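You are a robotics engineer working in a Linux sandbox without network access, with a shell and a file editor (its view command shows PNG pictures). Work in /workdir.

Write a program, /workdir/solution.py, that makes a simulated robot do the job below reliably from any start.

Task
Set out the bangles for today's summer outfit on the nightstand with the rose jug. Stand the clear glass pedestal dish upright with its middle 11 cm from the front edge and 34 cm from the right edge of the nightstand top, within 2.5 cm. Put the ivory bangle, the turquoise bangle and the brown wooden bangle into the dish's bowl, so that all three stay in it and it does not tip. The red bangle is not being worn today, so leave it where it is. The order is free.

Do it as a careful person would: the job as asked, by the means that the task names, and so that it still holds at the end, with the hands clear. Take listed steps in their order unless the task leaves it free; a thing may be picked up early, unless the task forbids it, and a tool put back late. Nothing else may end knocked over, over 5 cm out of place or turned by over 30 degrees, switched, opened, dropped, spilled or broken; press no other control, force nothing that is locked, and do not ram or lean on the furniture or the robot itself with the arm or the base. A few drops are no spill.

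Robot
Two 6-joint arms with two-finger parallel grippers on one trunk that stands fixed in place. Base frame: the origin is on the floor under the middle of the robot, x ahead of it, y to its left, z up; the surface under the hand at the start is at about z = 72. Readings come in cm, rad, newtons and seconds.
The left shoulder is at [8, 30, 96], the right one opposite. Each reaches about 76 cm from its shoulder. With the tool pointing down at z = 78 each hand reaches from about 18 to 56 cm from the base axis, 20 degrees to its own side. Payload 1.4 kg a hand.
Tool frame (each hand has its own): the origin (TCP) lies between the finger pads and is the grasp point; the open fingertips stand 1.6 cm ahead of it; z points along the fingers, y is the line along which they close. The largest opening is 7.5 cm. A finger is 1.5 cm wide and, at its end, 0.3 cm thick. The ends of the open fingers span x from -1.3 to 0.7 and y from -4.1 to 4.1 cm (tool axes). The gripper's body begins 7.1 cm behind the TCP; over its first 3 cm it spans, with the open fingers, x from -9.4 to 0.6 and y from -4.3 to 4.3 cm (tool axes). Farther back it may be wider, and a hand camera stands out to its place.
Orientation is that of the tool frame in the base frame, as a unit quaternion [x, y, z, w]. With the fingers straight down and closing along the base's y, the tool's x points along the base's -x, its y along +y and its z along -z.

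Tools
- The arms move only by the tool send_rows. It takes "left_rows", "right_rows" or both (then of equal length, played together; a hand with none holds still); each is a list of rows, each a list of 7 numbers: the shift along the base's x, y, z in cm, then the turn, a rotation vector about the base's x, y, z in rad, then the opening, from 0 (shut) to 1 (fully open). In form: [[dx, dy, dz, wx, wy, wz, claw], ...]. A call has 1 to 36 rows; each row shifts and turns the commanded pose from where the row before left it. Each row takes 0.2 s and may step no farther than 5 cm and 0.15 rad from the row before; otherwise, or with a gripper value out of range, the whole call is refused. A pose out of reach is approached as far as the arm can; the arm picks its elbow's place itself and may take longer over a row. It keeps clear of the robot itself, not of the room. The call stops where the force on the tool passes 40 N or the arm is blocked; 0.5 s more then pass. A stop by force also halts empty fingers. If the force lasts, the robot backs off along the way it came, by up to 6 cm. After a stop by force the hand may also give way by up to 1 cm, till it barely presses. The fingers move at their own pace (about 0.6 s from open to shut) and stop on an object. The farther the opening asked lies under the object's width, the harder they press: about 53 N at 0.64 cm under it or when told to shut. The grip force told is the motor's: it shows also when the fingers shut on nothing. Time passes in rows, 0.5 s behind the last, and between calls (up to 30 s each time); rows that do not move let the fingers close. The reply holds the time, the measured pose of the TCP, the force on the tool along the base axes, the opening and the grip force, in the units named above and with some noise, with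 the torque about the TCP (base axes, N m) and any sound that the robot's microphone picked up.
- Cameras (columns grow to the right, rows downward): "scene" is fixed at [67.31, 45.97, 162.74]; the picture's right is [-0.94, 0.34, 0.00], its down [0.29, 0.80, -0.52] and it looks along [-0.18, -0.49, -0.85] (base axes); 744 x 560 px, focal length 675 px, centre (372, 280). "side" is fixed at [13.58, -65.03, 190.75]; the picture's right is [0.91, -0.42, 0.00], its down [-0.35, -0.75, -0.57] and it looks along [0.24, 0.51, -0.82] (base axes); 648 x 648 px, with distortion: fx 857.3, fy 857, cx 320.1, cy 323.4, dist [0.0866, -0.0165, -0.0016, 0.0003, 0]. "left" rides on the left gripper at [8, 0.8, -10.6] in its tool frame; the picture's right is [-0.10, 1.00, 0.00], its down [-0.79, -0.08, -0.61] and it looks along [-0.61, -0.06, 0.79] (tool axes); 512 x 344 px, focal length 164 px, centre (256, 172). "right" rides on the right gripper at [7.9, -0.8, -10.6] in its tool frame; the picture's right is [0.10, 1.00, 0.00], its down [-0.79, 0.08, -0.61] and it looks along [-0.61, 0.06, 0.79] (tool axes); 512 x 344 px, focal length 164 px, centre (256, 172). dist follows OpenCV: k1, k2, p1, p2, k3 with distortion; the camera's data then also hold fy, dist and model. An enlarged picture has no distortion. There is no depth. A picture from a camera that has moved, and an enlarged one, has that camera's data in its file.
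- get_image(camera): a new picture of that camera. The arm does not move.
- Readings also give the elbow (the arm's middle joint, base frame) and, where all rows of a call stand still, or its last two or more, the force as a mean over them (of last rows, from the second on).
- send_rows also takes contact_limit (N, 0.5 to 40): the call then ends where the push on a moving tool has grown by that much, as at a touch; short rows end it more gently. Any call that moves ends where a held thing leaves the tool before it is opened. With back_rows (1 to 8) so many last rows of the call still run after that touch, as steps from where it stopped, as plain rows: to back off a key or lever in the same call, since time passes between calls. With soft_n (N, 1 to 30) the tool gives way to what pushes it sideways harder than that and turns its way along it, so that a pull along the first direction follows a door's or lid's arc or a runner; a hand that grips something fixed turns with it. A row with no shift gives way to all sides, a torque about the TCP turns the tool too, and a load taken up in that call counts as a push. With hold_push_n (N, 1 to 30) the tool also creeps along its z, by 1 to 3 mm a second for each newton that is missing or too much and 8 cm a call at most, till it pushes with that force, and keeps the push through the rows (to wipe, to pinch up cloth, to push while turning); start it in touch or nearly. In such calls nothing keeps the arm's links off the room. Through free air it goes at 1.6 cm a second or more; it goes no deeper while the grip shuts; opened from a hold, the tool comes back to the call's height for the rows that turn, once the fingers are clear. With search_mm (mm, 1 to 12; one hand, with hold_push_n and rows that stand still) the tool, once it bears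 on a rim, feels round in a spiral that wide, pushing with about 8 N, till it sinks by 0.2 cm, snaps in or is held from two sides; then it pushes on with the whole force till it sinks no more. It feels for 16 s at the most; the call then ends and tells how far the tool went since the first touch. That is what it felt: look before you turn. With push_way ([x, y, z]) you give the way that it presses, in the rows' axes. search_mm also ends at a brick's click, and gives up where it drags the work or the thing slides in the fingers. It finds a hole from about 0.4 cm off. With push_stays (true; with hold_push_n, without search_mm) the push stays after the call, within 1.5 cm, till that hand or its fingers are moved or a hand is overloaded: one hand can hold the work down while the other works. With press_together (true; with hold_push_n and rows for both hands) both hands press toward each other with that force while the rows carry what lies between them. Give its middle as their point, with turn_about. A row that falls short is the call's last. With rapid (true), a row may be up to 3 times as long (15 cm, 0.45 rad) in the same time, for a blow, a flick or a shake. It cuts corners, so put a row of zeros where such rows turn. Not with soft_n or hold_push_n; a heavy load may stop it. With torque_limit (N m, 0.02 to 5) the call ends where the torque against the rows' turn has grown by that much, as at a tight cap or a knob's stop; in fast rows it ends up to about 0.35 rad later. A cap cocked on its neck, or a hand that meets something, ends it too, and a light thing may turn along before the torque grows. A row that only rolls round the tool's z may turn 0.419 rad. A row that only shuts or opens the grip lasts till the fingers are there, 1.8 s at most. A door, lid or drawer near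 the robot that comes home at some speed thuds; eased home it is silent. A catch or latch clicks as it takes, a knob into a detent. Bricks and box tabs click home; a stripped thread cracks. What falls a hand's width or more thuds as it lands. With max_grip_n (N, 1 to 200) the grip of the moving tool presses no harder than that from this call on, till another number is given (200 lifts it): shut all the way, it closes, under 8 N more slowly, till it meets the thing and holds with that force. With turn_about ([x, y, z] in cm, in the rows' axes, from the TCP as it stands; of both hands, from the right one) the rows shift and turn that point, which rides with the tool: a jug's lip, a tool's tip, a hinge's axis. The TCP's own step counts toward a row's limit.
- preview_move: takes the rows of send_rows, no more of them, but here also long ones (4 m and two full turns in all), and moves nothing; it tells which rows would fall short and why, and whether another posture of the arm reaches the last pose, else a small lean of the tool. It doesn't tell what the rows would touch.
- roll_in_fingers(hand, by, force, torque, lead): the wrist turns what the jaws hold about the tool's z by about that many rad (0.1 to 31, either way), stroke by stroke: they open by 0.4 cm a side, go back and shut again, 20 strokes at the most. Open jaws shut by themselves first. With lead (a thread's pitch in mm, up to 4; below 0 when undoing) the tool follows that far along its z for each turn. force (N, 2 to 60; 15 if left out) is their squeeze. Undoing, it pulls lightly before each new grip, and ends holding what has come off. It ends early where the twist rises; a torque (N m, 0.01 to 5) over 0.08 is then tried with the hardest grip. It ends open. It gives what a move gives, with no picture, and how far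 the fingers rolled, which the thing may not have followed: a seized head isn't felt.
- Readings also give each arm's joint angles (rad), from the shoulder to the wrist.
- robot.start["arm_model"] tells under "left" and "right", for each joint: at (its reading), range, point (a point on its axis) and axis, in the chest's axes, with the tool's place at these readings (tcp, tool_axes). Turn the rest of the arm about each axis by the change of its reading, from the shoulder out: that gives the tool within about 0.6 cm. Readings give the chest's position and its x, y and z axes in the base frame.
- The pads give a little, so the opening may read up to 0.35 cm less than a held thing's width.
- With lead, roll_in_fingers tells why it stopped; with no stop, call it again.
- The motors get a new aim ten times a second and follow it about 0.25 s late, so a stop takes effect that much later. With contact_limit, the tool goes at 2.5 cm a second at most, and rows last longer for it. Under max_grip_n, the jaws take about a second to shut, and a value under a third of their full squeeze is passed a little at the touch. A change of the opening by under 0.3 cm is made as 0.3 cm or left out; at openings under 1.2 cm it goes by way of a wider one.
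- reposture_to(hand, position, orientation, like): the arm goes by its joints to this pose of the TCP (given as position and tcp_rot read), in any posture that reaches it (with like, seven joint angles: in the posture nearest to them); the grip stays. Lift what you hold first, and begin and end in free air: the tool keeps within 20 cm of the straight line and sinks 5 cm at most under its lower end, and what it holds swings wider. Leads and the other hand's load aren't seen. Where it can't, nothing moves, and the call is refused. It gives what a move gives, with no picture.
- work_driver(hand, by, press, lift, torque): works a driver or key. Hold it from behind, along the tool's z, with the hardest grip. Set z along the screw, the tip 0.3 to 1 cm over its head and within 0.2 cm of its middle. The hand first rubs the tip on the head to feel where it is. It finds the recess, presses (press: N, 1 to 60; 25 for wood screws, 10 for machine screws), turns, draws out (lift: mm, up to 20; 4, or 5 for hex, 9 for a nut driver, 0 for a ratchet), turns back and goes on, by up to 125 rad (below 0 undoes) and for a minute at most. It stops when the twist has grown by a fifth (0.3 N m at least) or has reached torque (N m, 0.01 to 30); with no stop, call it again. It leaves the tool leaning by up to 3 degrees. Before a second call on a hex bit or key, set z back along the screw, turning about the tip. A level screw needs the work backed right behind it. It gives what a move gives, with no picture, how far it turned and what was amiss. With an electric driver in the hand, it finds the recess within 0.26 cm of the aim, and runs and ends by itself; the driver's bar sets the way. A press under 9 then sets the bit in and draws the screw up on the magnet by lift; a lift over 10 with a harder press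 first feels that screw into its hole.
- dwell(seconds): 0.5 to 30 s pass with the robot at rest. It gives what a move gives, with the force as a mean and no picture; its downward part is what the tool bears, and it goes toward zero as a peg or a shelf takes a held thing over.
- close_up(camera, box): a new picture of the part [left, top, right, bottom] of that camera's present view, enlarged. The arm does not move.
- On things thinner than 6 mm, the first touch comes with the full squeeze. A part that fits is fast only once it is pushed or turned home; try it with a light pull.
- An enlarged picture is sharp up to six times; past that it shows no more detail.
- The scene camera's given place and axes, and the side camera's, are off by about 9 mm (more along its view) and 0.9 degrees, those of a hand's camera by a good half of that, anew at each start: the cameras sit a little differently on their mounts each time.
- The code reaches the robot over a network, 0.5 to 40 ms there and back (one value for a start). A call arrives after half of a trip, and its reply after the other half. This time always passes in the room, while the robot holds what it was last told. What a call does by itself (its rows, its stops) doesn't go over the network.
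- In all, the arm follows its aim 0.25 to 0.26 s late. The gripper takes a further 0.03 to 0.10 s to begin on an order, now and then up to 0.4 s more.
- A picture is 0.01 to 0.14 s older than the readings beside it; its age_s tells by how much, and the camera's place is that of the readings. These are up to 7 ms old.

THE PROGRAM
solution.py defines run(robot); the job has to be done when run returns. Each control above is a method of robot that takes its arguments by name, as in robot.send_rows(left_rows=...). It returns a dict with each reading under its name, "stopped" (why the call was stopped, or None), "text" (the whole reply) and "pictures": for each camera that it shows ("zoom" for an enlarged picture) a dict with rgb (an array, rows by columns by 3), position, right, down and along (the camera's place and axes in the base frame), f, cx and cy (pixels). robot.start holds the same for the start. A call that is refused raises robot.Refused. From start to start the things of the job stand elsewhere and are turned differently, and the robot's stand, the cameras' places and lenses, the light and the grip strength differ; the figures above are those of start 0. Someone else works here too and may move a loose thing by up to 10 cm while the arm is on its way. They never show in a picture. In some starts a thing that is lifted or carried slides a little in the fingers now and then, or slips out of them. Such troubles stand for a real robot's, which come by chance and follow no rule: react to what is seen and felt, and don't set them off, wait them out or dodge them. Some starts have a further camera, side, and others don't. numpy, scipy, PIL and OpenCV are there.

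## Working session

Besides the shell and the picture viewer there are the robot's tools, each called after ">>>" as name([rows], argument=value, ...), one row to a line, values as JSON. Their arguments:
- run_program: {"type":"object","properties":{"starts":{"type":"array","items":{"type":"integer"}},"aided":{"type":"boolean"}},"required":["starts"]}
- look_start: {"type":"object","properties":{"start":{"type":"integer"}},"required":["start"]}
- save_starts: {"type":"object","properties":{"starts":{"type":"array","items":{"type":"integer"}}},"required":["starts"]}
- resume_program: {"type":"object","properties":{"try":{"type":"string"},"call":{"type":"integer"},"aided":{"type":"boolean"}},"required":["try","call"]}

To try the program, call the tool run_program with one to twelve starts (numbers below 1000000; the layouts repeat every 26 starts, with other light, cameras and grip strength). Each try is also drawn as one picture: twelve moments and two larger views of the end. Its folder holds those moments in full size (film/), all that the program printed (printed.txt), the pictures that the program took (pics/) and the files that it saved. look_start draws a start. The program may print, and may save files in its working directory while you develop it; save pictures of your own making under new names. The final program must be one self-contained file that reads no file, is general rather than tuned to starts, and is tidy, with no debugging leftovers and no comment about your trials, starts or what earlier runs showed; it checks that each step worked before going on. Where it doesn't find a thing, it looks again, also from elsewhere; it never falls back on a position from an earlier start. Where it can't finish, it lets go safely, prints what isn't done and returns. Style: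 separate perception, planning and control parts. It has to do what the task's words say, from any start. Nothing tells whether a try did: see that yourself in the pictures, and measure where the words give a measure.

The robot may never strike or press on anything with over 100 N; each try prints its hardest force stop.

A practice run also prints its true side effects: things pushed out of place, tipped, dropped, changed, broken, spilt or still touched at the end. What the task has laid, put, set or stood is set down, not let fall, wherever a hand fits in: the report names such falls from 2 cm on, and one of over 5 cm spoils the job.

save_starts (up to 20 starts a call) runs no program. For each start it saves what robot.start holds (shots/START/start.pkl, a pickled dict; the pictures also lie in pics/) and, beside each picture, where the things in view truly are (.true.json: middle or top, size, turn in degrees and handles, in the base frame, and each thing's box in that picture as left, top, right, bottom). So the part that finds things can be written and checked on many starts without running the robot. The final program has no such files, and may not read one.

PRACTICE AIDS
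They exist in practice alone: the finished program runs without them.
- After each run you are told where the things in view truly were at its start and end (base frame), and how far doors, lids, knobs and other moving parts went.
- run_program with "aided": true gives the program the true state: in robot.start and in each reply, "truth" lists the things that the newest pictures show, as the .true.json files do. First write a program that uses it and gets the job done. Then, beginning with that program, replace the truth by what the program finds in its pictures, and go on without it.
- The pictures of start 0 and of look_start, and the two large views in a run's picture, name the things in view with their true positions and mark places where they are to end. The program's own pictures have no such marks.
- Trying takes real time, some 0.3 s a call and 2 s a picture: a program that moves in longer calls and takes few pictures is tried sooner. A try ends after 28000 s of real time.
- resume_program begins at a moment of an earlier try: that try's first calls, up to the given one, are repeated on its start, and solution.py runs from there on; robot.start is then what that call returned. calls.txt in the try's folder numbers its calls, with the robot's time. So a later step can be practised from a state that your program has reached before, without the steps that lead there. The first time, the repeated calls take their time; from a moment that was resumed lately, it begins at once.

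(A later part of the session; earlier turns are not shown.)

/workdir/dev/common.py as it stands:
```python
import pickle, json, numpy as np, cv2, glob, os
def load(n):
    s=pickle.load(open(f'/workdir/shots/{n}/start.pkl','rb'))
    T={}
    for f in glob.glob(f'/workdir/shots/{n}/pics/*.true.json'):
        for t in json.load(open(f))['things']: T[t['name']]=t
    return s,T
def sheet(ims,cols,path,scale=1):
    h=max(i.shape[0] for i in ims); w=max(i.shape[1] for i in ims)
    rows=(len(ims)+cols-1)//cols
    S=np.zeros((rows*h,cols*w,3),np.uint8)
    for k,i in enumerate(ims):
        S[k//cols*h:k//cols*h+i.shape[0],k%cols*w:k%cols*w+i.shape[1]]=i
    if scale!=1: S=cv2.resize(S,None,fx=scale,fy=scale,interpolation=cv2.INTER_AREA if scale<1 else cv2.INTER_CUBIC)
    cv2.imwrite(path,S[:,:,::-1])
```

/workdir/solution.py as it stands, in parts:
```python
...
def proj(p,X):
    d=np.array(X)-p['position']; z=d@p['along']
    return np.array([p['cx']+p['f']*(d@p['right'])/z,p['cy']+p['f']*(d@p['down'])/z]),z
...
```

View /workdir/view/a.png

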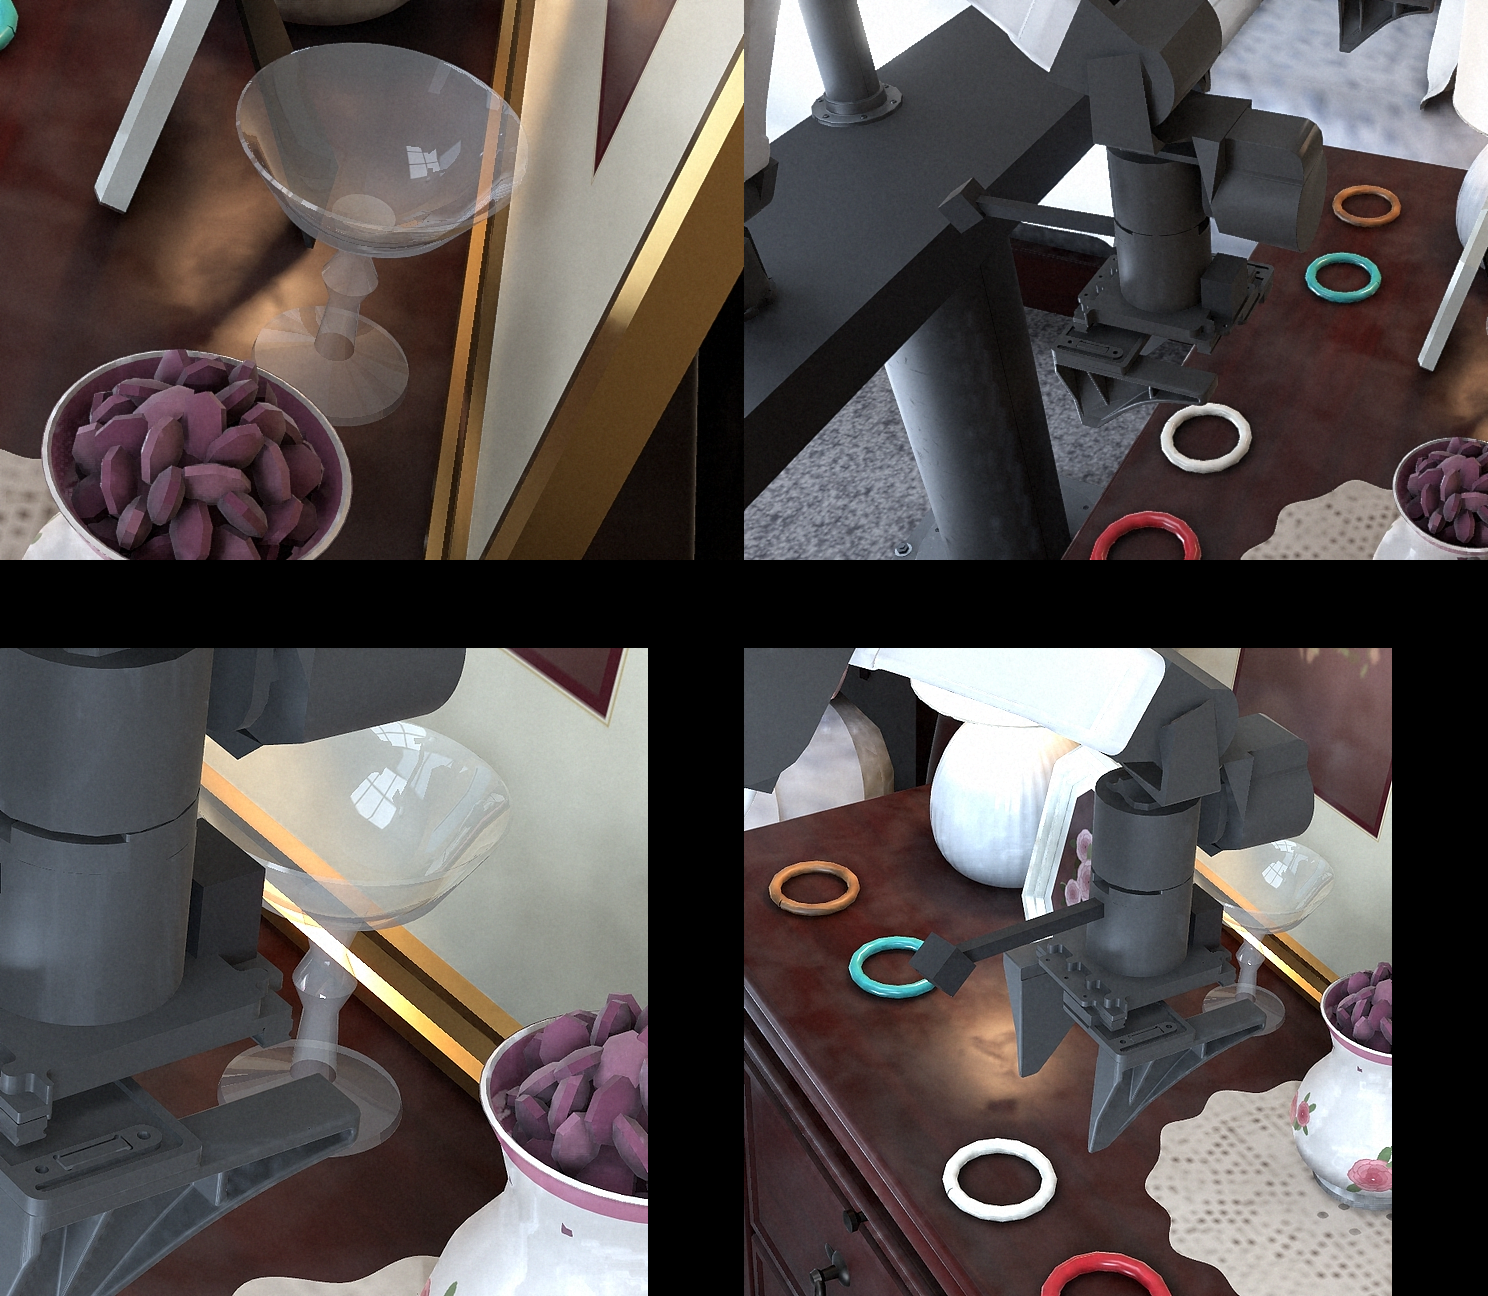

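View /workdir/view/b.png

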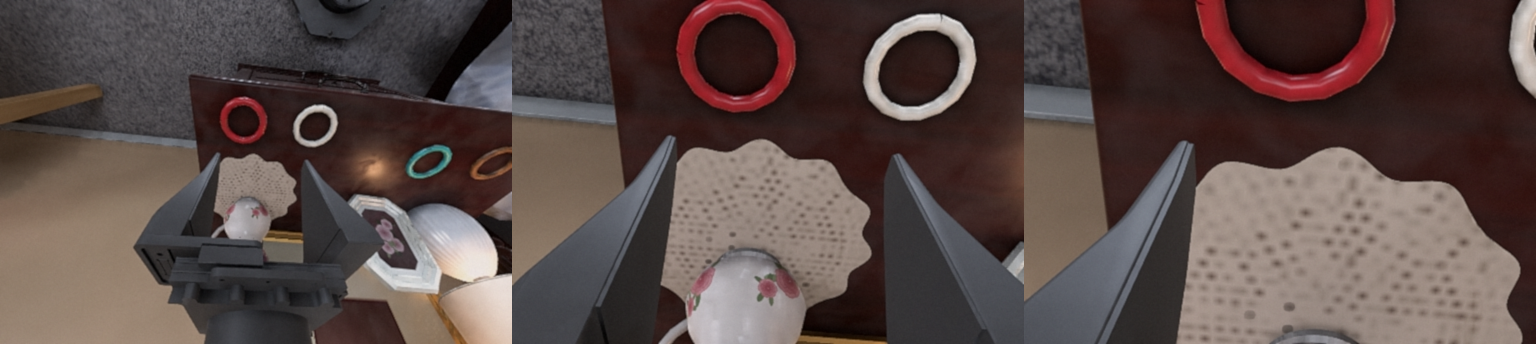

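```bash
cd /workdir/dev; cat > v0.py <<'E'
import numpy as np, cv2
from scipy.spatial.transform import Rotation as Rot
from scipy.optimize import least_squares
from scipy import ndimage
np.set_printoptions(precision=2,suppress=True,linewidth=160)
class View:
    def __init__(s,p):
        s.rgb=np.asarray(p['rgb']); s.img=s.rgb.astype(np.float32)
        R=np.stack([p['right'],p['down'],p['along']],1).astype(float)
        u,_,v=np.linalg.svd(R); s.R=u@v; s.t=np.array(p['position'],float)
        s.R0=s.R.copy(); s.t0=s.t.copy()
        s.f=np.array([p['f'],p.get('fy',p['f'])],float); s.c=np.array([p['cx'],p['cy']],float)-0.5
        s.dist=np.array(p['dist'],float) if p.get('dist') is not None else None
    def project(s,X):
        d=(np.asarray(X,float)-s.t)@s.R
        z=np.maximum(d[...,2:],1e-3); n=d[...,:2]/z
        if s.dist is not None:
            k1,k2,p1,p2,k3=s.dist; n=np.clip(n,-1.5,1.5); x,y=n[...,0],n[...,1]; r=x*x+y*y; g=1+r*(k1+r*(k2+r*k3))
            n=np.stack([x*g+2*p1*x*y+p2*(r+2*x*x),y*g+p1*(r+2*y*y)+2*p2*x*y],-1)
        return n*s.f+s.c
    def rays(s,uv):
        n=(np.asarray(uv,float)-s.c)/s.f
        if s.dist is not None:
            n=cv2.undistortPoints(n.reshape(-1,1,2),np.eye(3),s.dist).reshape(n.shape)
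        d=np.concatenate([n,np.ones(n.shape[:-1]+(1,))],-1)
        return d/np.linalg.norm(d,axis=-1,keepdims=True)
    def onplane(s,uv,z):
        d=s.rays(uv)@s.R.T
        return s.t+d*((z-s.t[2])/d[...,2:])
    def sample(s,uv,img=None):
        img=s.img if img is None else img
        uv=np.asarray(uv,np.float32); sh=uv.shape[:-1]; m=uv.reshape(-1,sh[-1],2)
        o=cv2.remap(img,np.clip(m,-1e4,1e4),None,cv2.INTER_LINEAR,borderMode=cv2.BORDER_CONSTANT,borderValue=(0,0,0))
        return o.reshape(sh+img.shape[2:])
    def inside(s,uv,m=1):
        h,w=s.img.shape[:2]
        return (uv[...,0]>=m)&(uv[...,1]>=m)&(uv[...,0]<w-1-m)&(uv[...,1]<h-1-m)
def plane_map(v,z,x0=15,x1=85,y0=-60,y1=60,res=0.2):
    xs=np.arange(x0,x1,res); ys=np.arange(y0,y1,res)
    G=np.stack(list(np.meshgrid(xs,ys,indexing='ij'))+[np.full((len(xs),len(ys)),z)],-1)
    uv=v.project(G)
    return v.sample(uv),v.inside(uv),xs,ys
def ring_candidates(v,z,n=10):
    im,ok,xs,ys=plane_map(v,z)
    V=cv2.GaussianBlur(im.max(2),(0,0),0.8)
    bg=cv2.morphologyEx(V,cv2.MORPH_OPEN,cv2.getStructuringElement(cv2.MORPH_ELLIPSE,(13,13)))
    m=np.clip(((V-bg)/(V+10)-0.15)/0.2,0,1)*ok
    r=np.hypot(*np.mgrid[-28:29,-28:29])*0.2
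    pos=np.exp(-0.5*((r-3.4)/0.3)**2); neg=((r<2.0)|((r>4.8)&(r<5.5))).astype(float)
    S=cv2.filter2D(m.astype(np.float32),-1,(pos/pos.sum()-neg/neg.sum()).astype(np.float32))
    out=[]
    for _ in range(n):
        i,j=np.unravel_index(S.argmax(),S.shape)
        if S[i,j]<0.2: break
        out.append((np.array([xs[i],ys[j],z]),S[i,j]))
        cv2.circle(S,(int(j),int(i)),20,0,-1)
    return out
def trace_ring(v,c,z):
    th=np.linspace(0,2*np.pi,64,endpoint=False); e=np.stack([np.cos(th),np.sin(th),0*th],1)
    B=np.stack([np.ones_like(th),np.cos(th),np.sin(th),np.cos(2*th),np.sin(2*th)],1)
    rad=np.full(len(th),3.4); c=c.copy()
    for span in (2.0,1.5):
        s=np.arange(-span,span+1e-6,0.05)
        X=c+e[:,None]*(rad[:,None]+s)[...,None]
        uv=v.project(X); col=v.sample(uv); ok=v.inside(uv).all(1)
        V=np.sqrt(col.max(2)+5)
        g=ndimage.gaussian_filter1d(V,1.5,axis=1,order=1)
        W=np.arange(14,33)
        best=np.zeros(len(th)); I=np.zeros(len(th),int); J=I.copy()
        for w in W:
            sc=np.sqrt(np.maximum(g[:,:-w],0)*np.maximum(-g[:,w:],0)); i=sc.argmax(1); m=sc.max(1)
            u=m>best; best[u]=m[u]; I[u]=i[u]; J[u]=i[u]+w
        def sub(g,I):
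            I=np.clip(I,1,g.shape[1]-2); k=np.arange(len(I)); a,b,d=g[k,I-1],g[k,I],g[k,I+1]
            return I+np.clip(0.5*(a-d)/np.minimum(a-2*b+d,-1e-6),-.5,.5)
        a=sub(g,I)*.05-span+rad; b=sub(-g,J)*.05-span+rad; mid=(a+b)/2
        ok&=best>0.35*np.percentile(best,70)
        if ok.sum()<20: return None
        w=ok.astype(float)
        for sg in (0.5,0.3,0.15,0.1,0.08):
            p=np.linalg.solve((B.T*w)@B+np.diag([0,0,0,.3,.3]),(B.T*w)@mid); r=mid-B@p; w=ok/(1+(r/sg)**2)**2
        good=ok&(abs(r)<0.15)
        P=c+e*mid[:,None]
        rad=p[0]+B[:,3:]@p[3:]; c[:2]+=p[1:3]
    if good.sum()<20: return None
    uv=v.project(P[good])
    return dict(c=c,uv=uv,cov=good.mean(),R=p[0],ecc=np.hypot(*p[3:]),w=np.median((b-a)[good]),col=np.median(v.sample(uv[None])[0],0),con=np.median(best[good]),
       bg=np.median(np.concatenate([col[good,0],col[good,-1]]),0))
def classify(r):
    R,G,B=r['col']+1
    if G>1.25*R: return 'turquoise'
    if min(R,G,B)>0.68*max(R,G,B): return 'ivory'
    if (G-B)/(R-min(G,B)+1e-6)>0.18: return 'wooden'
    return 'red'
E
cat > t1.py <<'E'
from common import *; from v0 import *
rows=[]
for n in range(40):
    s,T=load(n)
    for c in s['pictures']:
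        v=View(s['pictures'][c]); found=[]
        for p,sc in ring_candidates(v,72.5):
            r=trace_ring(v,p,72.5)
            if r is None: continue
            k=classify(r); err=np.linalg.norm(r['c'][:2]-T[k+' bangle']['centre'][:2])
            rows.append((n,c,k,err,sc,r['cov'],r['R'],r['ecc'],r['w'],r['con'],r['col'],r['bg']))
import pickle; pickle.dump(rows,open('rows.pkl','wb'))
for c in ('left','right','scene','side'):
  for k in ('ivory','turquoise','wooden','red'):
    A=np.array([r[3:10] for r in rows if r[1]==c and r[2]==k and r[5]>0.6 and r[3]<7])
    if len(A): print(c,k,len(A),'med',np.median(A,0),'max err',A[:,0].max().round(1),'min con',A[:,-1].min().round(2))
print('false:')
for r in rows:
    if r[5]>0.6 and r[3]>=7: print(r[:3],np.array(r[3:10]),r[10],r[11])
E
time python3 t1.py
```

```text
left ivory 12 med [3.55 0.93 0.91 3.22 0.07 1.61 0.72] max err 4.9 min con 0.4
left turquoise 37 med [1.18 0.97 1.   3.34 0.06 1.34 0.79] max err 3.3 min con 0.45
left wooden 38 med [0.8  0.75 0.93 3.39 0.05 1.06 0.58] max err 2.4 min con 0.29
left red 5 med [5.79 0.94 0.78 3.16 0.1  1.53 0.4 ] max err 6.5 min con 0.22
right ivory 40 med [0.92 0.97 1.   3.35 0.03 1.2  1.14] max err 2.4 min con 0.74
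right turquoise 26 med [2.3  0.95 0.92 3.38 0.09 1.49 0.64] max err 5.1 min con 0.38
right wooden 1 med [2.89 0.65 0.64 3.05 0.11 1.48 0.68] max err 2.9 min con 0.68
right red 40 med [0.76 0.98 1.   3.57 0.02 1.34 0.76] max err 1.7 min con 0.49
scene ivory 31 med [1.66 0.95 0.97 3.34 0.02 1.19 1.08] max err 3.8 min con 0.71
scene turquoise 31 med [1.93 0.95 0.94 3.35 0.03 1.18 0.9 ] max err 3.5 min con 0.51
scene wooden 38 med [2.19 0.94 0.92 3.35 0.03 1.19 0.58] max err 4.4 min con 0.33
scene red 36 med [1.63 0.97 0.94 3.55 0.03 1.35 0.7 ] max err 4.0 min con 0.47
side ivory 36 med [0.95 0.96 1.   3.35 0.02 1.24 0.96] max err 4.0 min con 0.51
side turquoise 32 med [1.06 0.89 0.96 3.34 0.01 1.21 0.77] max err 3.7 min con 0.25
side wooden 37 med [1.21 0.94 0.94 3.35 0.02 1.15 0.54] max err 4.2 min con 0.21
side red 36 med [0.91 0.98 0.97 3.56 0.02 1.41 0.61] max err 2.9 min con 0.33
false:
(39, 'side', 'ivory') [41.18  0.35  0.62  4.4   0.92  0.65  0.3 ] [45.9  38.15 34.17] [17.39  7.4   4.79]
real	0m11.929s
user	0m10.281s
sys	0m1.093s
```

```bash
cd /workdir/dev; cat > t2.py <<'E'
from common import *; from v0 import *
RR=dict(ivory=(3.35,72.52),turquoise=(3.35,72.52),wooden=(3.35,72.52),red=(3.56,72.62))
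def solve(v,obs,T,sp=1.5,sr=0.1):
    def res(x):
        v.R=Rot.from_rotvec(x[3:]).as_matrix()@v.R0; v.t=v.t0+x[:3]; o=[x[:3]/sp,x[3:]/sr]
        for k,r in obs:
            P=v.onplane(r['uv'],RR[k][1]); o.append((np.linalg.norm(P[:,:2]-T[k+' bangle']['centre'][:2],axis=1)-RR[k][0])/0.1)
        return np.concatenate(o)
    s=least_squares(res,np.zeros(6),loss='soft_l1'); res(s.x); return s.x
if __name__=='__main__':
  ims=[]
  for n in range(40):
    s,T=load(n); o=[n]
    for c in ('left','right','scene'):
        v=View(s['pictures'][c]); obs=[]
        for p,sc in ring_candidates(v,72.5):
            r=trace_ring(v,p,72.5)
            if r and r['cov']>0.6 and abs(r['R']-3.4)<.7: obs.append((classify(r),r))
        x=solve(v,obs,T,*((1.,0.02) if c=='scene' else (1.5,.1)))
        if c!='scene': o+=[c,len(obs),x[:3],np.degrees(x[3:])]
        if n in (0,4,17,19):
            top=T['right nightstand top']['top']
            im,ok,xs,ys=plane_map(v,72,top[0]-17,top[0]+45,top[1]-45,top[1]+45,0.15)
            im=(255*(im/255)**0.7).astype(np.uint8)
            for x in (-9,37): im[int((x+17)/.15),::6]=(0,255,0)
            for y in (-37,37): im[::6,int((y+45)/.15)]=(0,255,0)
            ims.append(im)
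    print(*o)
  sheet(ims,3,'../view/a.png')
E
time python3 t2.py
```

```text
0 left 3 [1.14 1.23 0.11] [-0.88  2.6  -5.37] right 3 [0.5  0.39 0.4 ] [-1.61 -0.02  0.27]
1 left 2 [-0.44  0.28 -1.13] [-1.41 -2.48  2.66] right 3 [ 0.48 -0.15 -0.38] [-1.69  3.06 -0.33]
2 left 2 [-0.45 -0.02  0.73] [ 1.81 -3.01 -2.06] right 3 [-0.82  0.01  0.21] [ 1.19 -1.53 -2.44]
3 left 2 [0.47 0.39 0.91] [ 1.84  2.07 -3.81] right 2 [ 0.86  0.43 -0.28] [-0.52  1.37 -2.95]
4 left 2 [ 1.11  0.3  -0.35] [-0.76  2.42 -2.18] right 2 [ 0.53  0.32 -1.65] [-1.29 -1.78 -3.05]
5 left 2 [ 0.71 -0.02  1.54] [0.5  2.85 3.06] right 3 [-0.18 -0.34  0.27] [-1.74  0.86  0.04]
6 left 2 [ 0.45 -0.69  0.17] [1.13 2.83 4.82] right 3 [-0.09  0.68 -0.1 ] [-0.71  1.88 -3.57]
7 left 2 [ 0.05 -0.08  0.29] [0.89 0.41 1.84] right 3 [0.3  0.2  0.49] [ 3.26  0.22 -3.73]
8 left 3 [ 0.29 -0.68 -0.84] [-0.94  0.91  1.93] right 3 [ 0.58  0.15 -0.73] [ 0.18 -1.3  -2.45]
9 left 2 [ 1.41  0.45 -0.58] [ 1.69  2.03 -3.56] right 3 [ 2.15 -0.13  1.76] [-1.56  6.73  0.64]
10 left 3 [-0.36 -0.58  0.45] [-2.47  0.25 -0.32] right 2 [-0.14  0.22  0.57] [-1.56 -1.48  0.39]
11 left 2 [ 1.04  0.06 -0.8 ] [0.02 1.83 0.62] right 3 [-0.07  0.49  0.49] [ 0.05  0.58 -0.  ]
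12 left 2 [ 0.1  -0.69  0.21] [ 1.24 -1.1   3.25] right 3 [-0.5  -0.22  0.84] [-2.11 -0.64  1.21]
13 left 3 [0.79 0.83 0.85] [-2.98  2.97 -1.99] right 2 [-0.32  1.29 -0.8 ] [ 0.35 -3.05 -3.61]
14 left 2 [ 0.56 -0.19 -0.87] [-1.04  0.3   0.71] right 2 [-0.55  0.92  0.27] [-0.03 -2.3  -0.9 ]
15 left 2 [-0.57  0.07  0.83] [ 1.47  1.14 -1.67] right 2 [-0.18  0.44 -0.12] [ 0.41 -0.1  -1.19]
16 left 3 [-0.22  0.15 -0.01] [-0.79 -0.54  0.52] right 2 [-0.78  0.16 -0.78] [ 0.83 -4.56 -0.51]
17 left 2 [-0.51 -0.44  0.58] [ 1.08 -0.98  1.94] right 3 [0.52 0.44 0.71] [-0.05  1.7  -0.91]
18 left 3 [0.2  0.63 1.49] [-0.5   1.83 -2.37] right 2 [ 0.8   0.86 -0.37] [ 1.01 -0.4  -3.47]
19 left 2 [-0.17 -0.23 -0.37] [ 0.78 -2.53  1.98] right 3 [-2.69  0.28  0.25] [ 0.27 -7.04 -2.53]
20 left 2 [ 1.3   0.9  -0.68] [-2.41  2.55  1.17] right 3 [0.6  0.54 0.25] [-0.25  1.17 -2.48]
21 left 2 [ 0.23 -0.88  0.64] [ 3.43  0.6  -2.34] right 4 [ 0.49 -0.54 -0.09] [1.76 0.91 1.55]
22 left 2 [-0.74 -0.39  1.65] [ 0.65 -0.28 -0.43] right 2 [ 0.21  0.33 -0.5 ] [-1.66 -0.87  0.68]
23 left 3 [0.66 0.44 0.6 ] [-0.43  0.36 -3.59] right 3 [-0.31  0.08  0.54] [-0.6  -1.6  -0.59]
24 left 2 [-0.03  0.65 -0.56] [-0.31 -1.19 -0.06] right 2 [ 0.11 -0.1  -0.46] [ 0.04  0.21 -0.69]
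25 left 2 [-0.92 -0.43 -0.99] [ 0.32 -4.29 -0.44] right 3 [0.29 0.14 1.3 ] [-1.27  0.15  4.01]
26 left 3 [1.04 1.22 0.82] [-1.45  3.41 -4.86] right 2 [ 0.8   0.95 -0.17] [-2.06  1.28 -0.43]
27 left 2 [ 0.29 -0.17 -0.47] [-0.75 -3.86  1.91] right 3 [-0.6   0.1   1.31] [-1.34  2.24 -0.32]
28 left 2 [-0.26  0.34  0.1 ] [ 1.79 -3.21 -1.89] right 3 [-0.77  0.01  0.02] [ 0.72 -1.55 -2.46]
29 left 2 [1.11 0.39 0.28] [ 1.82  2.41 -3.19] right 3 [-0.37  0.47  0.14] [ 0.14  0.78 -2.72]
30 left 2 [1.79 0.52 0.72] [-1.12  3.02 -2.08] right 2 [-0.86  1.    0.61] [-1.6  -2.2  -3.31]
31 left 2 [ 0.84 -0.54  0.13] [-0.19  2.69  2.69] right 3 [-0.29  0.51  0.98] [-1.31  0.93  0.94]
32 left 2 [-0.04 -1.    2.03] [1.12 2.97 4.8 ] right 3 [ 0.76  0.56 -0.15] [-0.56  1.81 -2.63]
33 left 2 [ 0.63 -0.34  0.16] [1.02 1.35 2.31] right 3 [ 0.47  0.22 -0.16] [ 3.31  0.03 -3.33]
34 left 3 [-0.34  0.    0.39] [0.03 0.06 1.89] right 3 [-0.86  0.41  0.33] [ 0.76 -0.71 -2.61]
35 left 2 [-0.04  1.23  0.31] [ 1.02  2.17 -2.67] right 3 [ 0.3  -0.31  1.37] [-1.14  4.16  0.65]
36 left 4 [-0.24  0.13  0.72] [-1.98  0.11 -0.69] right 2 [ 0.08  0.02 -0.06] [-2.37 -1.55  0.06]
37 left 2 [ 0.76 -0.23  0.05] [0.14 1.79 0.63] right 3 [-0.11 -0.5  -0.04] [ 0.41  1.18 -0.22]
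38 left 2 [-0.44 -0.98 -1.02] [ 1.13 -0.66  2.54] right 3 [-0.77  0.52  0.  ] [-2.41 -1.16  1.72]
39 left 3 [1.09 0.95 0.36] [-3.49  3.15 -2.19] right 2 [-0.25  0.36 -0.18] [ 1.12 -2.7  -2.84]
real	0m9.548s
user	0m9.198s
sys	0m0.611s
```

View /workdir/view/a.png

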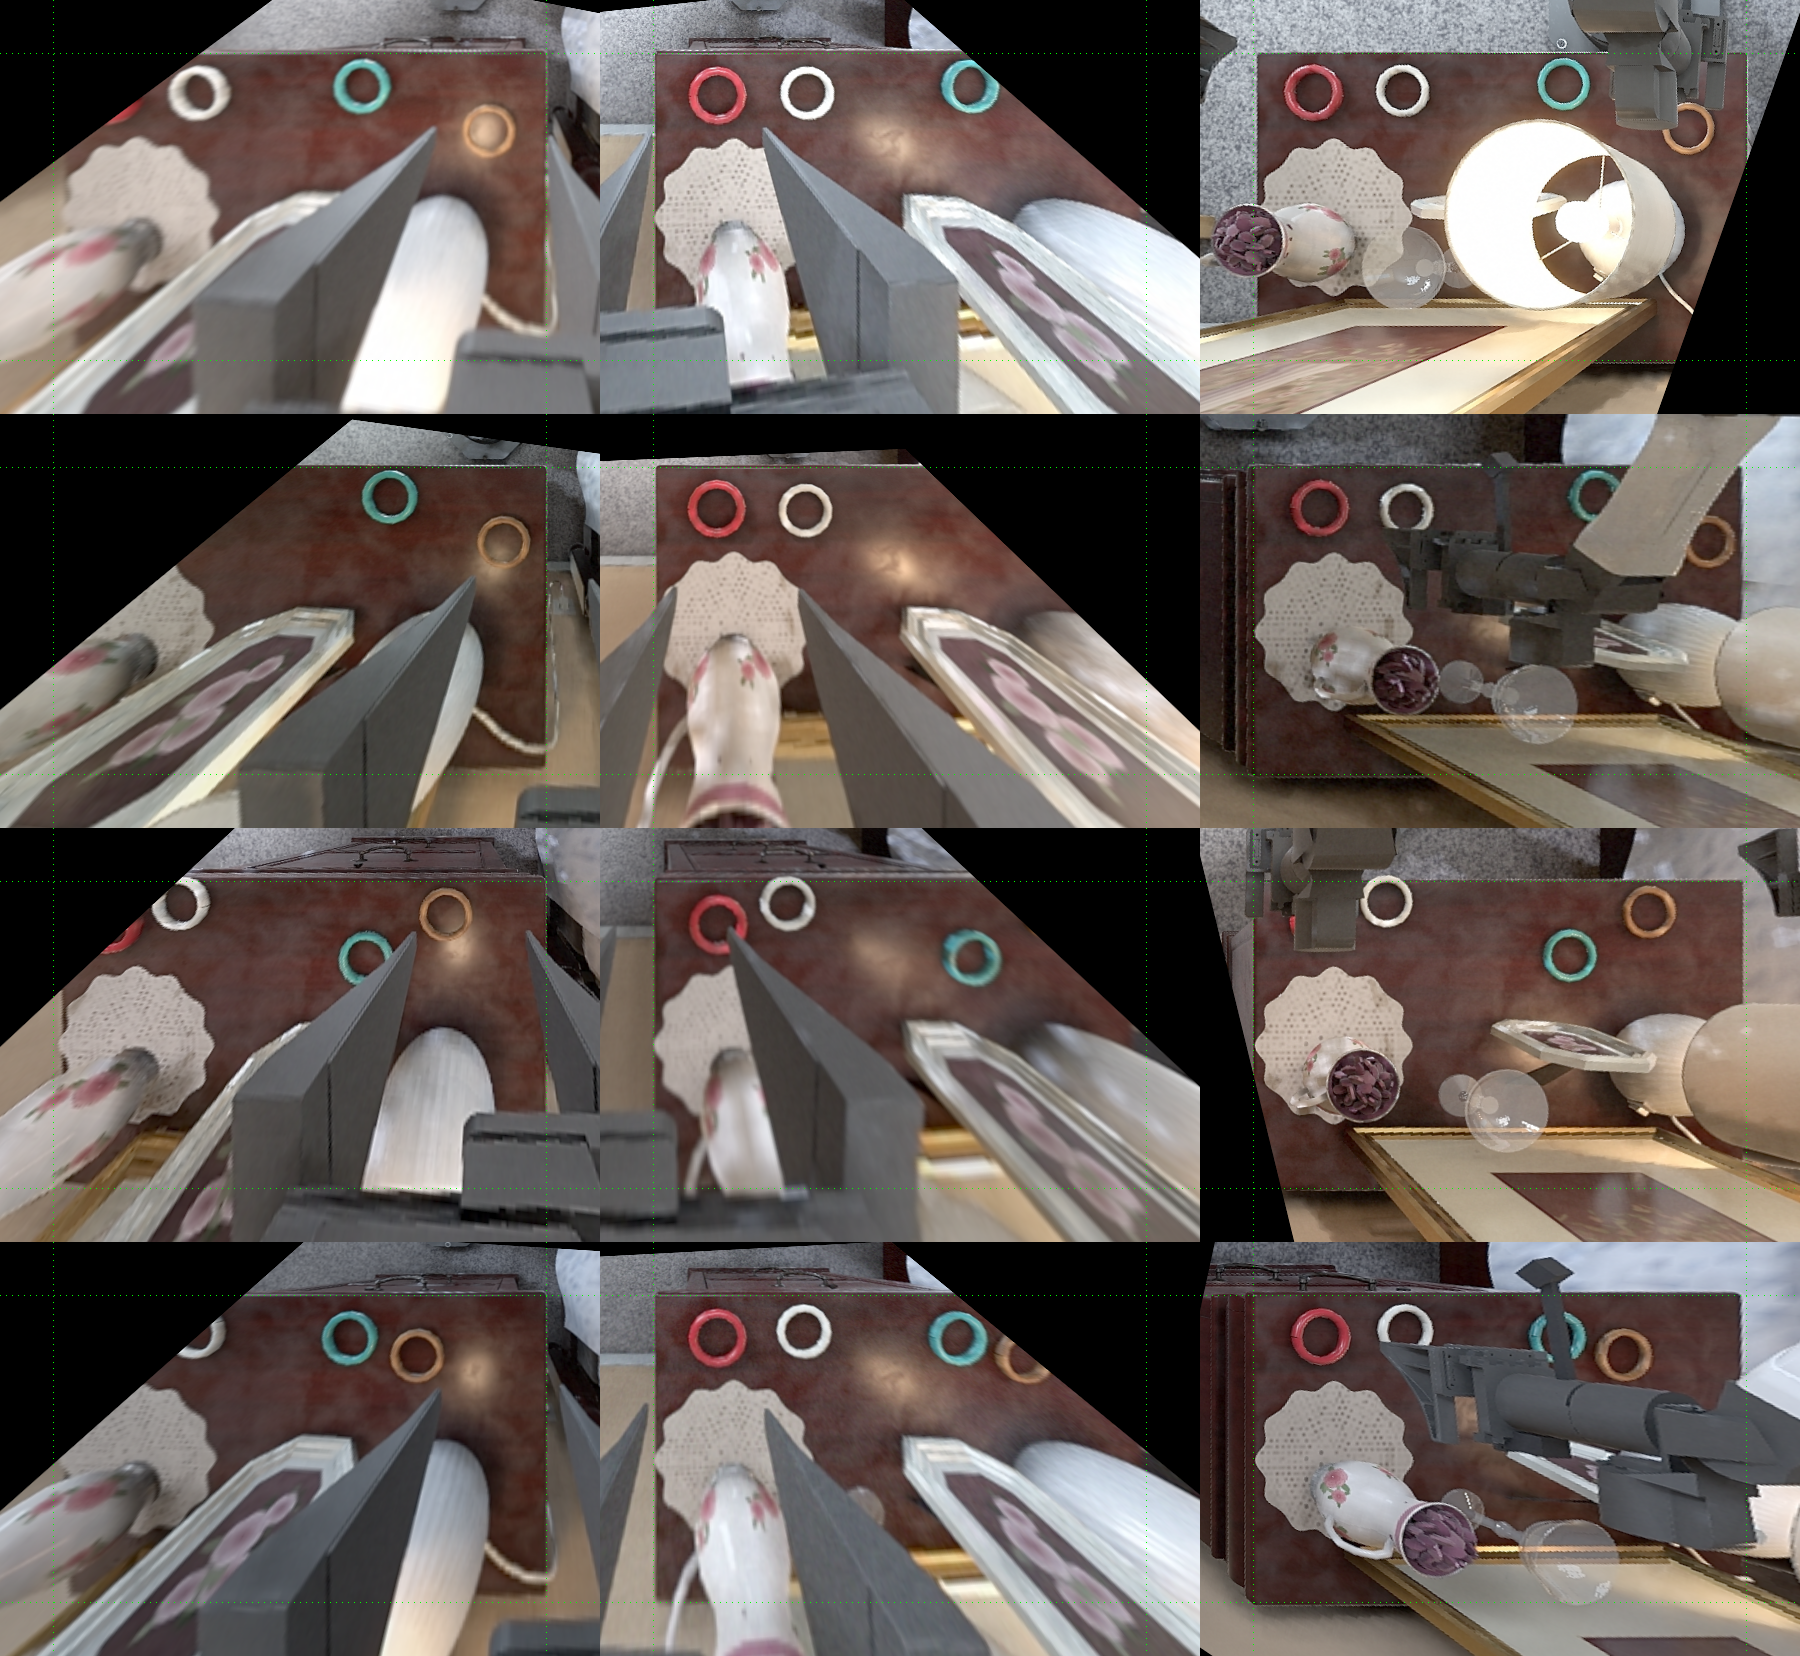

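```bash
cd /workdir; cat > solution.py <<'E'
import numpy as np, time, pickle, os, sys
from scipy.spatial.transform import Rotation as Rot
np.set_printoptions(precision=2,suppress=True,linewidth=160)
def run(robot):
    print(os.getcwd(), os.path.exists('/workdir/dev/v0.py'))
    def go(rows,**k):
        t=time.time(); r=robot.send_rows(right_rows=rows,**k)
        print(rows[0],len(rows),'->',r['clock'],r['right_position'],np.degrees((Rot.from_quat(r['right_tcp_rot'])*Rot.from_quat([0,1,0,0]).inv()).as_rotvec()),r['right_wrist_force'],r['right_finger_gap'],r['stopped'],list(r['pictures']),round(time.time()-t,2))
        return r
    Z=[0,0,0,0,0,0,1]
    for i in range(3): go([Z])
    for i in range(2):
        go([[0,0,1,0,0,0,1]]*3); go([Z]*3); go([[0,0,-1,0,0,0,1]]*3); go([Z]*3)
    for i in range(6): go([[0,0,.2,0,0,0,1]])
    for i in range(8): go([[0,.2,0,0,0,0,1]])
    for i in range(8): go([[0,-.2,0,0,0,0,1]])
    for i in range(6): go([[.2,0,0,0,0,0,1]])
    for i in range(6): go([[0,0,0,0,0,0.01,1]])
    for o in (0.6,0.4,0.2,0):
        go([[0,0,0,0,0,0,o]]); robot.close_up(camera='right',box=[156,100,356,234])
    r=go([[0,-.5,-3,0,0,0,0.3]]*4)
    r=go([[0,0,-.3,0,0,0,0.3]]*20,contact_limit=4); print(r['text'])
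    go([[0,0,0,0,0,0,.3]]*3)
    for i in range(6): go([[0,0,.2,0,0,0,.3]])
    for i in range(12): go([[0,0,-.2,0,0,0,.3]])
    go([[0,0,2,0,0,0,.3]]*3)
    r=robot.get_image(camera='right'); print(r['text'], list(r))
E
```

```text
(no output)
```

>>> run_program(starts=[10])

```text
start 10: the program ran to its end; ended at 58 s after 76 calls; force stops 0; side effects: none; picture: runs/004_start10/film.png
truly, at the start (base frame, cm): glass pedestal dish middle [68.0, -1.5, 78.4], turned -90.0 degrees; right nightstand top top [45.0, 4.5, 72.0], turned -90.0 degrees; ivory bangle middle [40.7, -11.4, 72.5], turned -179.0 degrees; glass compote top [68.0, -1.5, 80.9], turned -90.0 degrees; turquoise bangle middle [39.8, 13.1, 72.5], turned -17.0 degrees; wooden bangle middle [45.2, 31.3, 72.5], turned -132.0 degrees; red bangle middle [42.0, -23.0, 72.6], turned -90.0 degrees; dried petal ball middle [64.5, -20.5, 84.8], turned -90.0 degrees; lace doily middle [60.5, -20.5, 72.0], its own corners [[55.0, -10.2, 72.1], [50.2, -26.0, 72.1], [70.8, -26.0, 72.1], [70.9, -15.0, 72.1]], 100% lying open; rose jug middle [65.1, -22.1, 79.0], turned -70.0 degrees; right bedside lamp middle [62.8, 25.9, 89.4], turned -90.0 degrees; white octagonal photo frame middle [61.6, 8.4, 81.5], turned -93.0 degrees; right lamp switch middle [69.2, 21.4, 77.1], turned to 12.0 degrees (shut -12.0, open 12.0); right felt-lined drawer middle [53.3, 4.5, 64.1], slid to 0.0 (shut 0.0, open 27.0)
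truly, at the end (base frame, cm): glass pedestal dish middle [68.0, -1.5, 78.4], turned -90.0 degrees; right nightstand top top [45.0, 4.5, 72.0], turned -90.0 degrees; ivory bangle middle [40.7, -11.4, 72.5], turned -179.0 degrees; glass compote top [68.0, -1.5, 80.9], turned -90.0 degrees; turquoise bangle middle [39.8, 13.1, 72.5], turned -17.0 degrees; wooden bangle middle [45.2, 31.3, 72.5], turned -132.0 degrees; red bangle middle [42.0, -23.0, 72.6], turned -90.0 degrees; lace doily middle [60.5, -20.5, 72.0], its own corners [[55.0, -10.2, 72.1], [50.2, -26.0, 72.1], [70.8, -26.0, 72.1], [70.9, -15.0, 72.1]], 100% lying open; dried petal ball middle [64.5, -20.5, 84.8], turned -90.0 degrees; rose jug middle [65.1, -22.1, 79.0], turned -70.0 degrees; right bedside lamp middle [62.8, 25.9, 89.4], turned -90.0 degrees; white octagonal photo frame middle [61.6, 8.4, 81.5], turned -93.0 degrees; right lamp switch middle [69.2, 21.4, 77.1], turned to 12.0 degrees (shut -12.0, open 12.0); right felt-lined drawer middle [53.3, 4.5, 64.1], slid to 0.0 (shut 0.0, open 27.0)
truly, parts that move: right lamp switch turns from -12 (shut) to 12 (open) degrees: 12 at the start, 12 to 12 on the way, 12 at the end; right felt-lined drawer slides from 0 (shut) to 270 (open) mm: 0 at the start, 0 to 0 on the way, 0 at the end; right pull-out tray slides from 0 (shut) to 260 (open) mm: 0 at the start, 0 to 0 on the way, 0 at the end
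0.0, 1.0]]
stopped in row 3 (right hand): the force on the tool changed by as much as was asked; the commanded pose now lies on the row's line, as far along as the tool got
[0, 0, 0, 0, 0, 0, 0.3] 3 -> 43.7 [41.1, -32.1, 77.53] [-0.46 -0.34  3.21] [0.1, 0.2, -0.8] 2.18 None [] 1.02
[0, 0, 0.2, 0, 0, 0, 0.3] 1 -> 44.5 [41.07, -32.11, 77.55] [-0.46 -0.23  3.21] [0.6, 0.4, -1.3] 2.18 None [] 0.53
[0, 0, 0.2, 0, 0, 0, 0.3] 1 -> 45.2 [40.92, -32.09, 77.63] [-0.34  0.11  3.21] [0.5, 0.0, -1.8] 2.18 None [] 0.49
[0, 0, 0.2, 0, 0, 0, 0.3] 1 -> 45.9 [40.83, -32.11, 77.7] [-0.34  0.23  3.21] [4.6, 0.3, -3.3] 2.18 None [] 0.58
[0, 0, 0.2, 0, 0, 0, 0.3] 1 -> 46.7 [40.8, -32.09, 77.79] [-0.46  0.46  3.21] [0.6, 0.4, -2.3] 2.18 None [] 0.46
[0, 0, 0.2, 0, 0, 0, 0.3] 1 -> 47.4 [40.76, -32.12, 78.08] [-0.46  0.46  3.21] [1.2, 0.4, -1.8] 2.18 None [] 0.4
[0, 0, 0.2, 0, 0, 0, 0.3] 1 -> 48.1 [40.72, -32.12, 78.25] [-0.46  0.46  3.21] [0.4, 0.5, -2.3] 2.18 None [] 0.56
[0, 0, -0.2, 0, 0, 0, 0.3] 1 -> 48.9 [40.74, -32.07, 78.24] [-0.46  0.46  3.21] [0.6, -0.3, -1.7] 2.18 None [] 0.75
[0, 0, -0.2, 0, 0, 0, 0.3] 1 -> 49.6 [40.76, -32.09, 78.23] [-0.46  0.46  3.21] [-1.0, -0.2, -0.6] 2.18 None [] 0.56
[0, 0, -0.2, 0, 0, 0, 0.3] 1 -> 50.3 [40.92, -32.05, 78.19] [-0.46  0.11  3.32] [1.0, 0.0, 0.8] 2.18 None [] 0.52
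[0, 0, -0.2, 0, 0, 0, 0.3] 1 -> 51.1 [41.1, -32.08, 78.16] [-0.46 -0.34  3.21] [-3.6, 0.5, 2.2] 2.18 None [] 0.62
[0, 0, -0.2, 0, 0, 0, 0.3] 1 -> 51.8 [41.2, -32.14, 78.15] [-0.46 -0.57  3.21] [0.9, 0.4, -0.4] 2.18 None [] 0.42
[0, 0, -0.2, 0, 0, 0, 0.3] 1 -> 52.5 [41.28, -32.15, 78.06] [-0.46 -0.8   3.09] [-5.0, -0.1, 2.5] 2.18 None [] 0.4
[0, 0, -0.2, 0, 0, 0, 0.3] 1 -> 53.3 [41.4, -32.11, 77.91] [-0.46 -0.92  3.21] [-1.1, 0.5, 1.3] 2.18 None [] 0.57
[0, 0, -0.2, 0, 0, 0, 0.3] 1 -> 54.0 [41.45, -32.15, 77.76] [-0.57 -1.03  3.21] [0.0, 0.6, 1.9] 2.18 None [] 0.65
[0, 0, -0.2, 0, 0, 0, 0.3] 1 -> 54.7 [41.53, -32.16, 77.55] [-0.57 -1.26  3.21] [0.8, 0.3, 2.1] 2.18 None [] 0.53
[0, 0, -0.2, 0, 0, 0, 0.3] 1 -> 55.5 [41.55, -32.13, 77.33] [-0.57 -1.15  3.21] [-0.6, 0.2, 1.6] 2.18 None [] 0.47
[0, 0, -0.2, 0, 0, 0, 0.3] 1 -> 56.2 [41.58, -32.15, 77.19] [-0.57 -1.15  3.21] [-3.1, -0.2, 2.1] 2.18 None [] 0.55
[0, 0, -0.2, 0, 0, 0, 0.3] 1 -> 56.9 [41.5, -32.11, 76.93] [-0.57 -1.15  3.21] [0.9, -0.1, 1.5] 2.18 None [] 0.59
[0, 0, 2, 0, 0, 0, 0.3] 3 -> 58.1 [40.96, -32.05, 81.89] [-0.46  0.23  3.21] [3.1, 0.3, -1.7] 2.18 None [] 0.61
taken ['stopped', 'text', 'taken', 'pictures']
```

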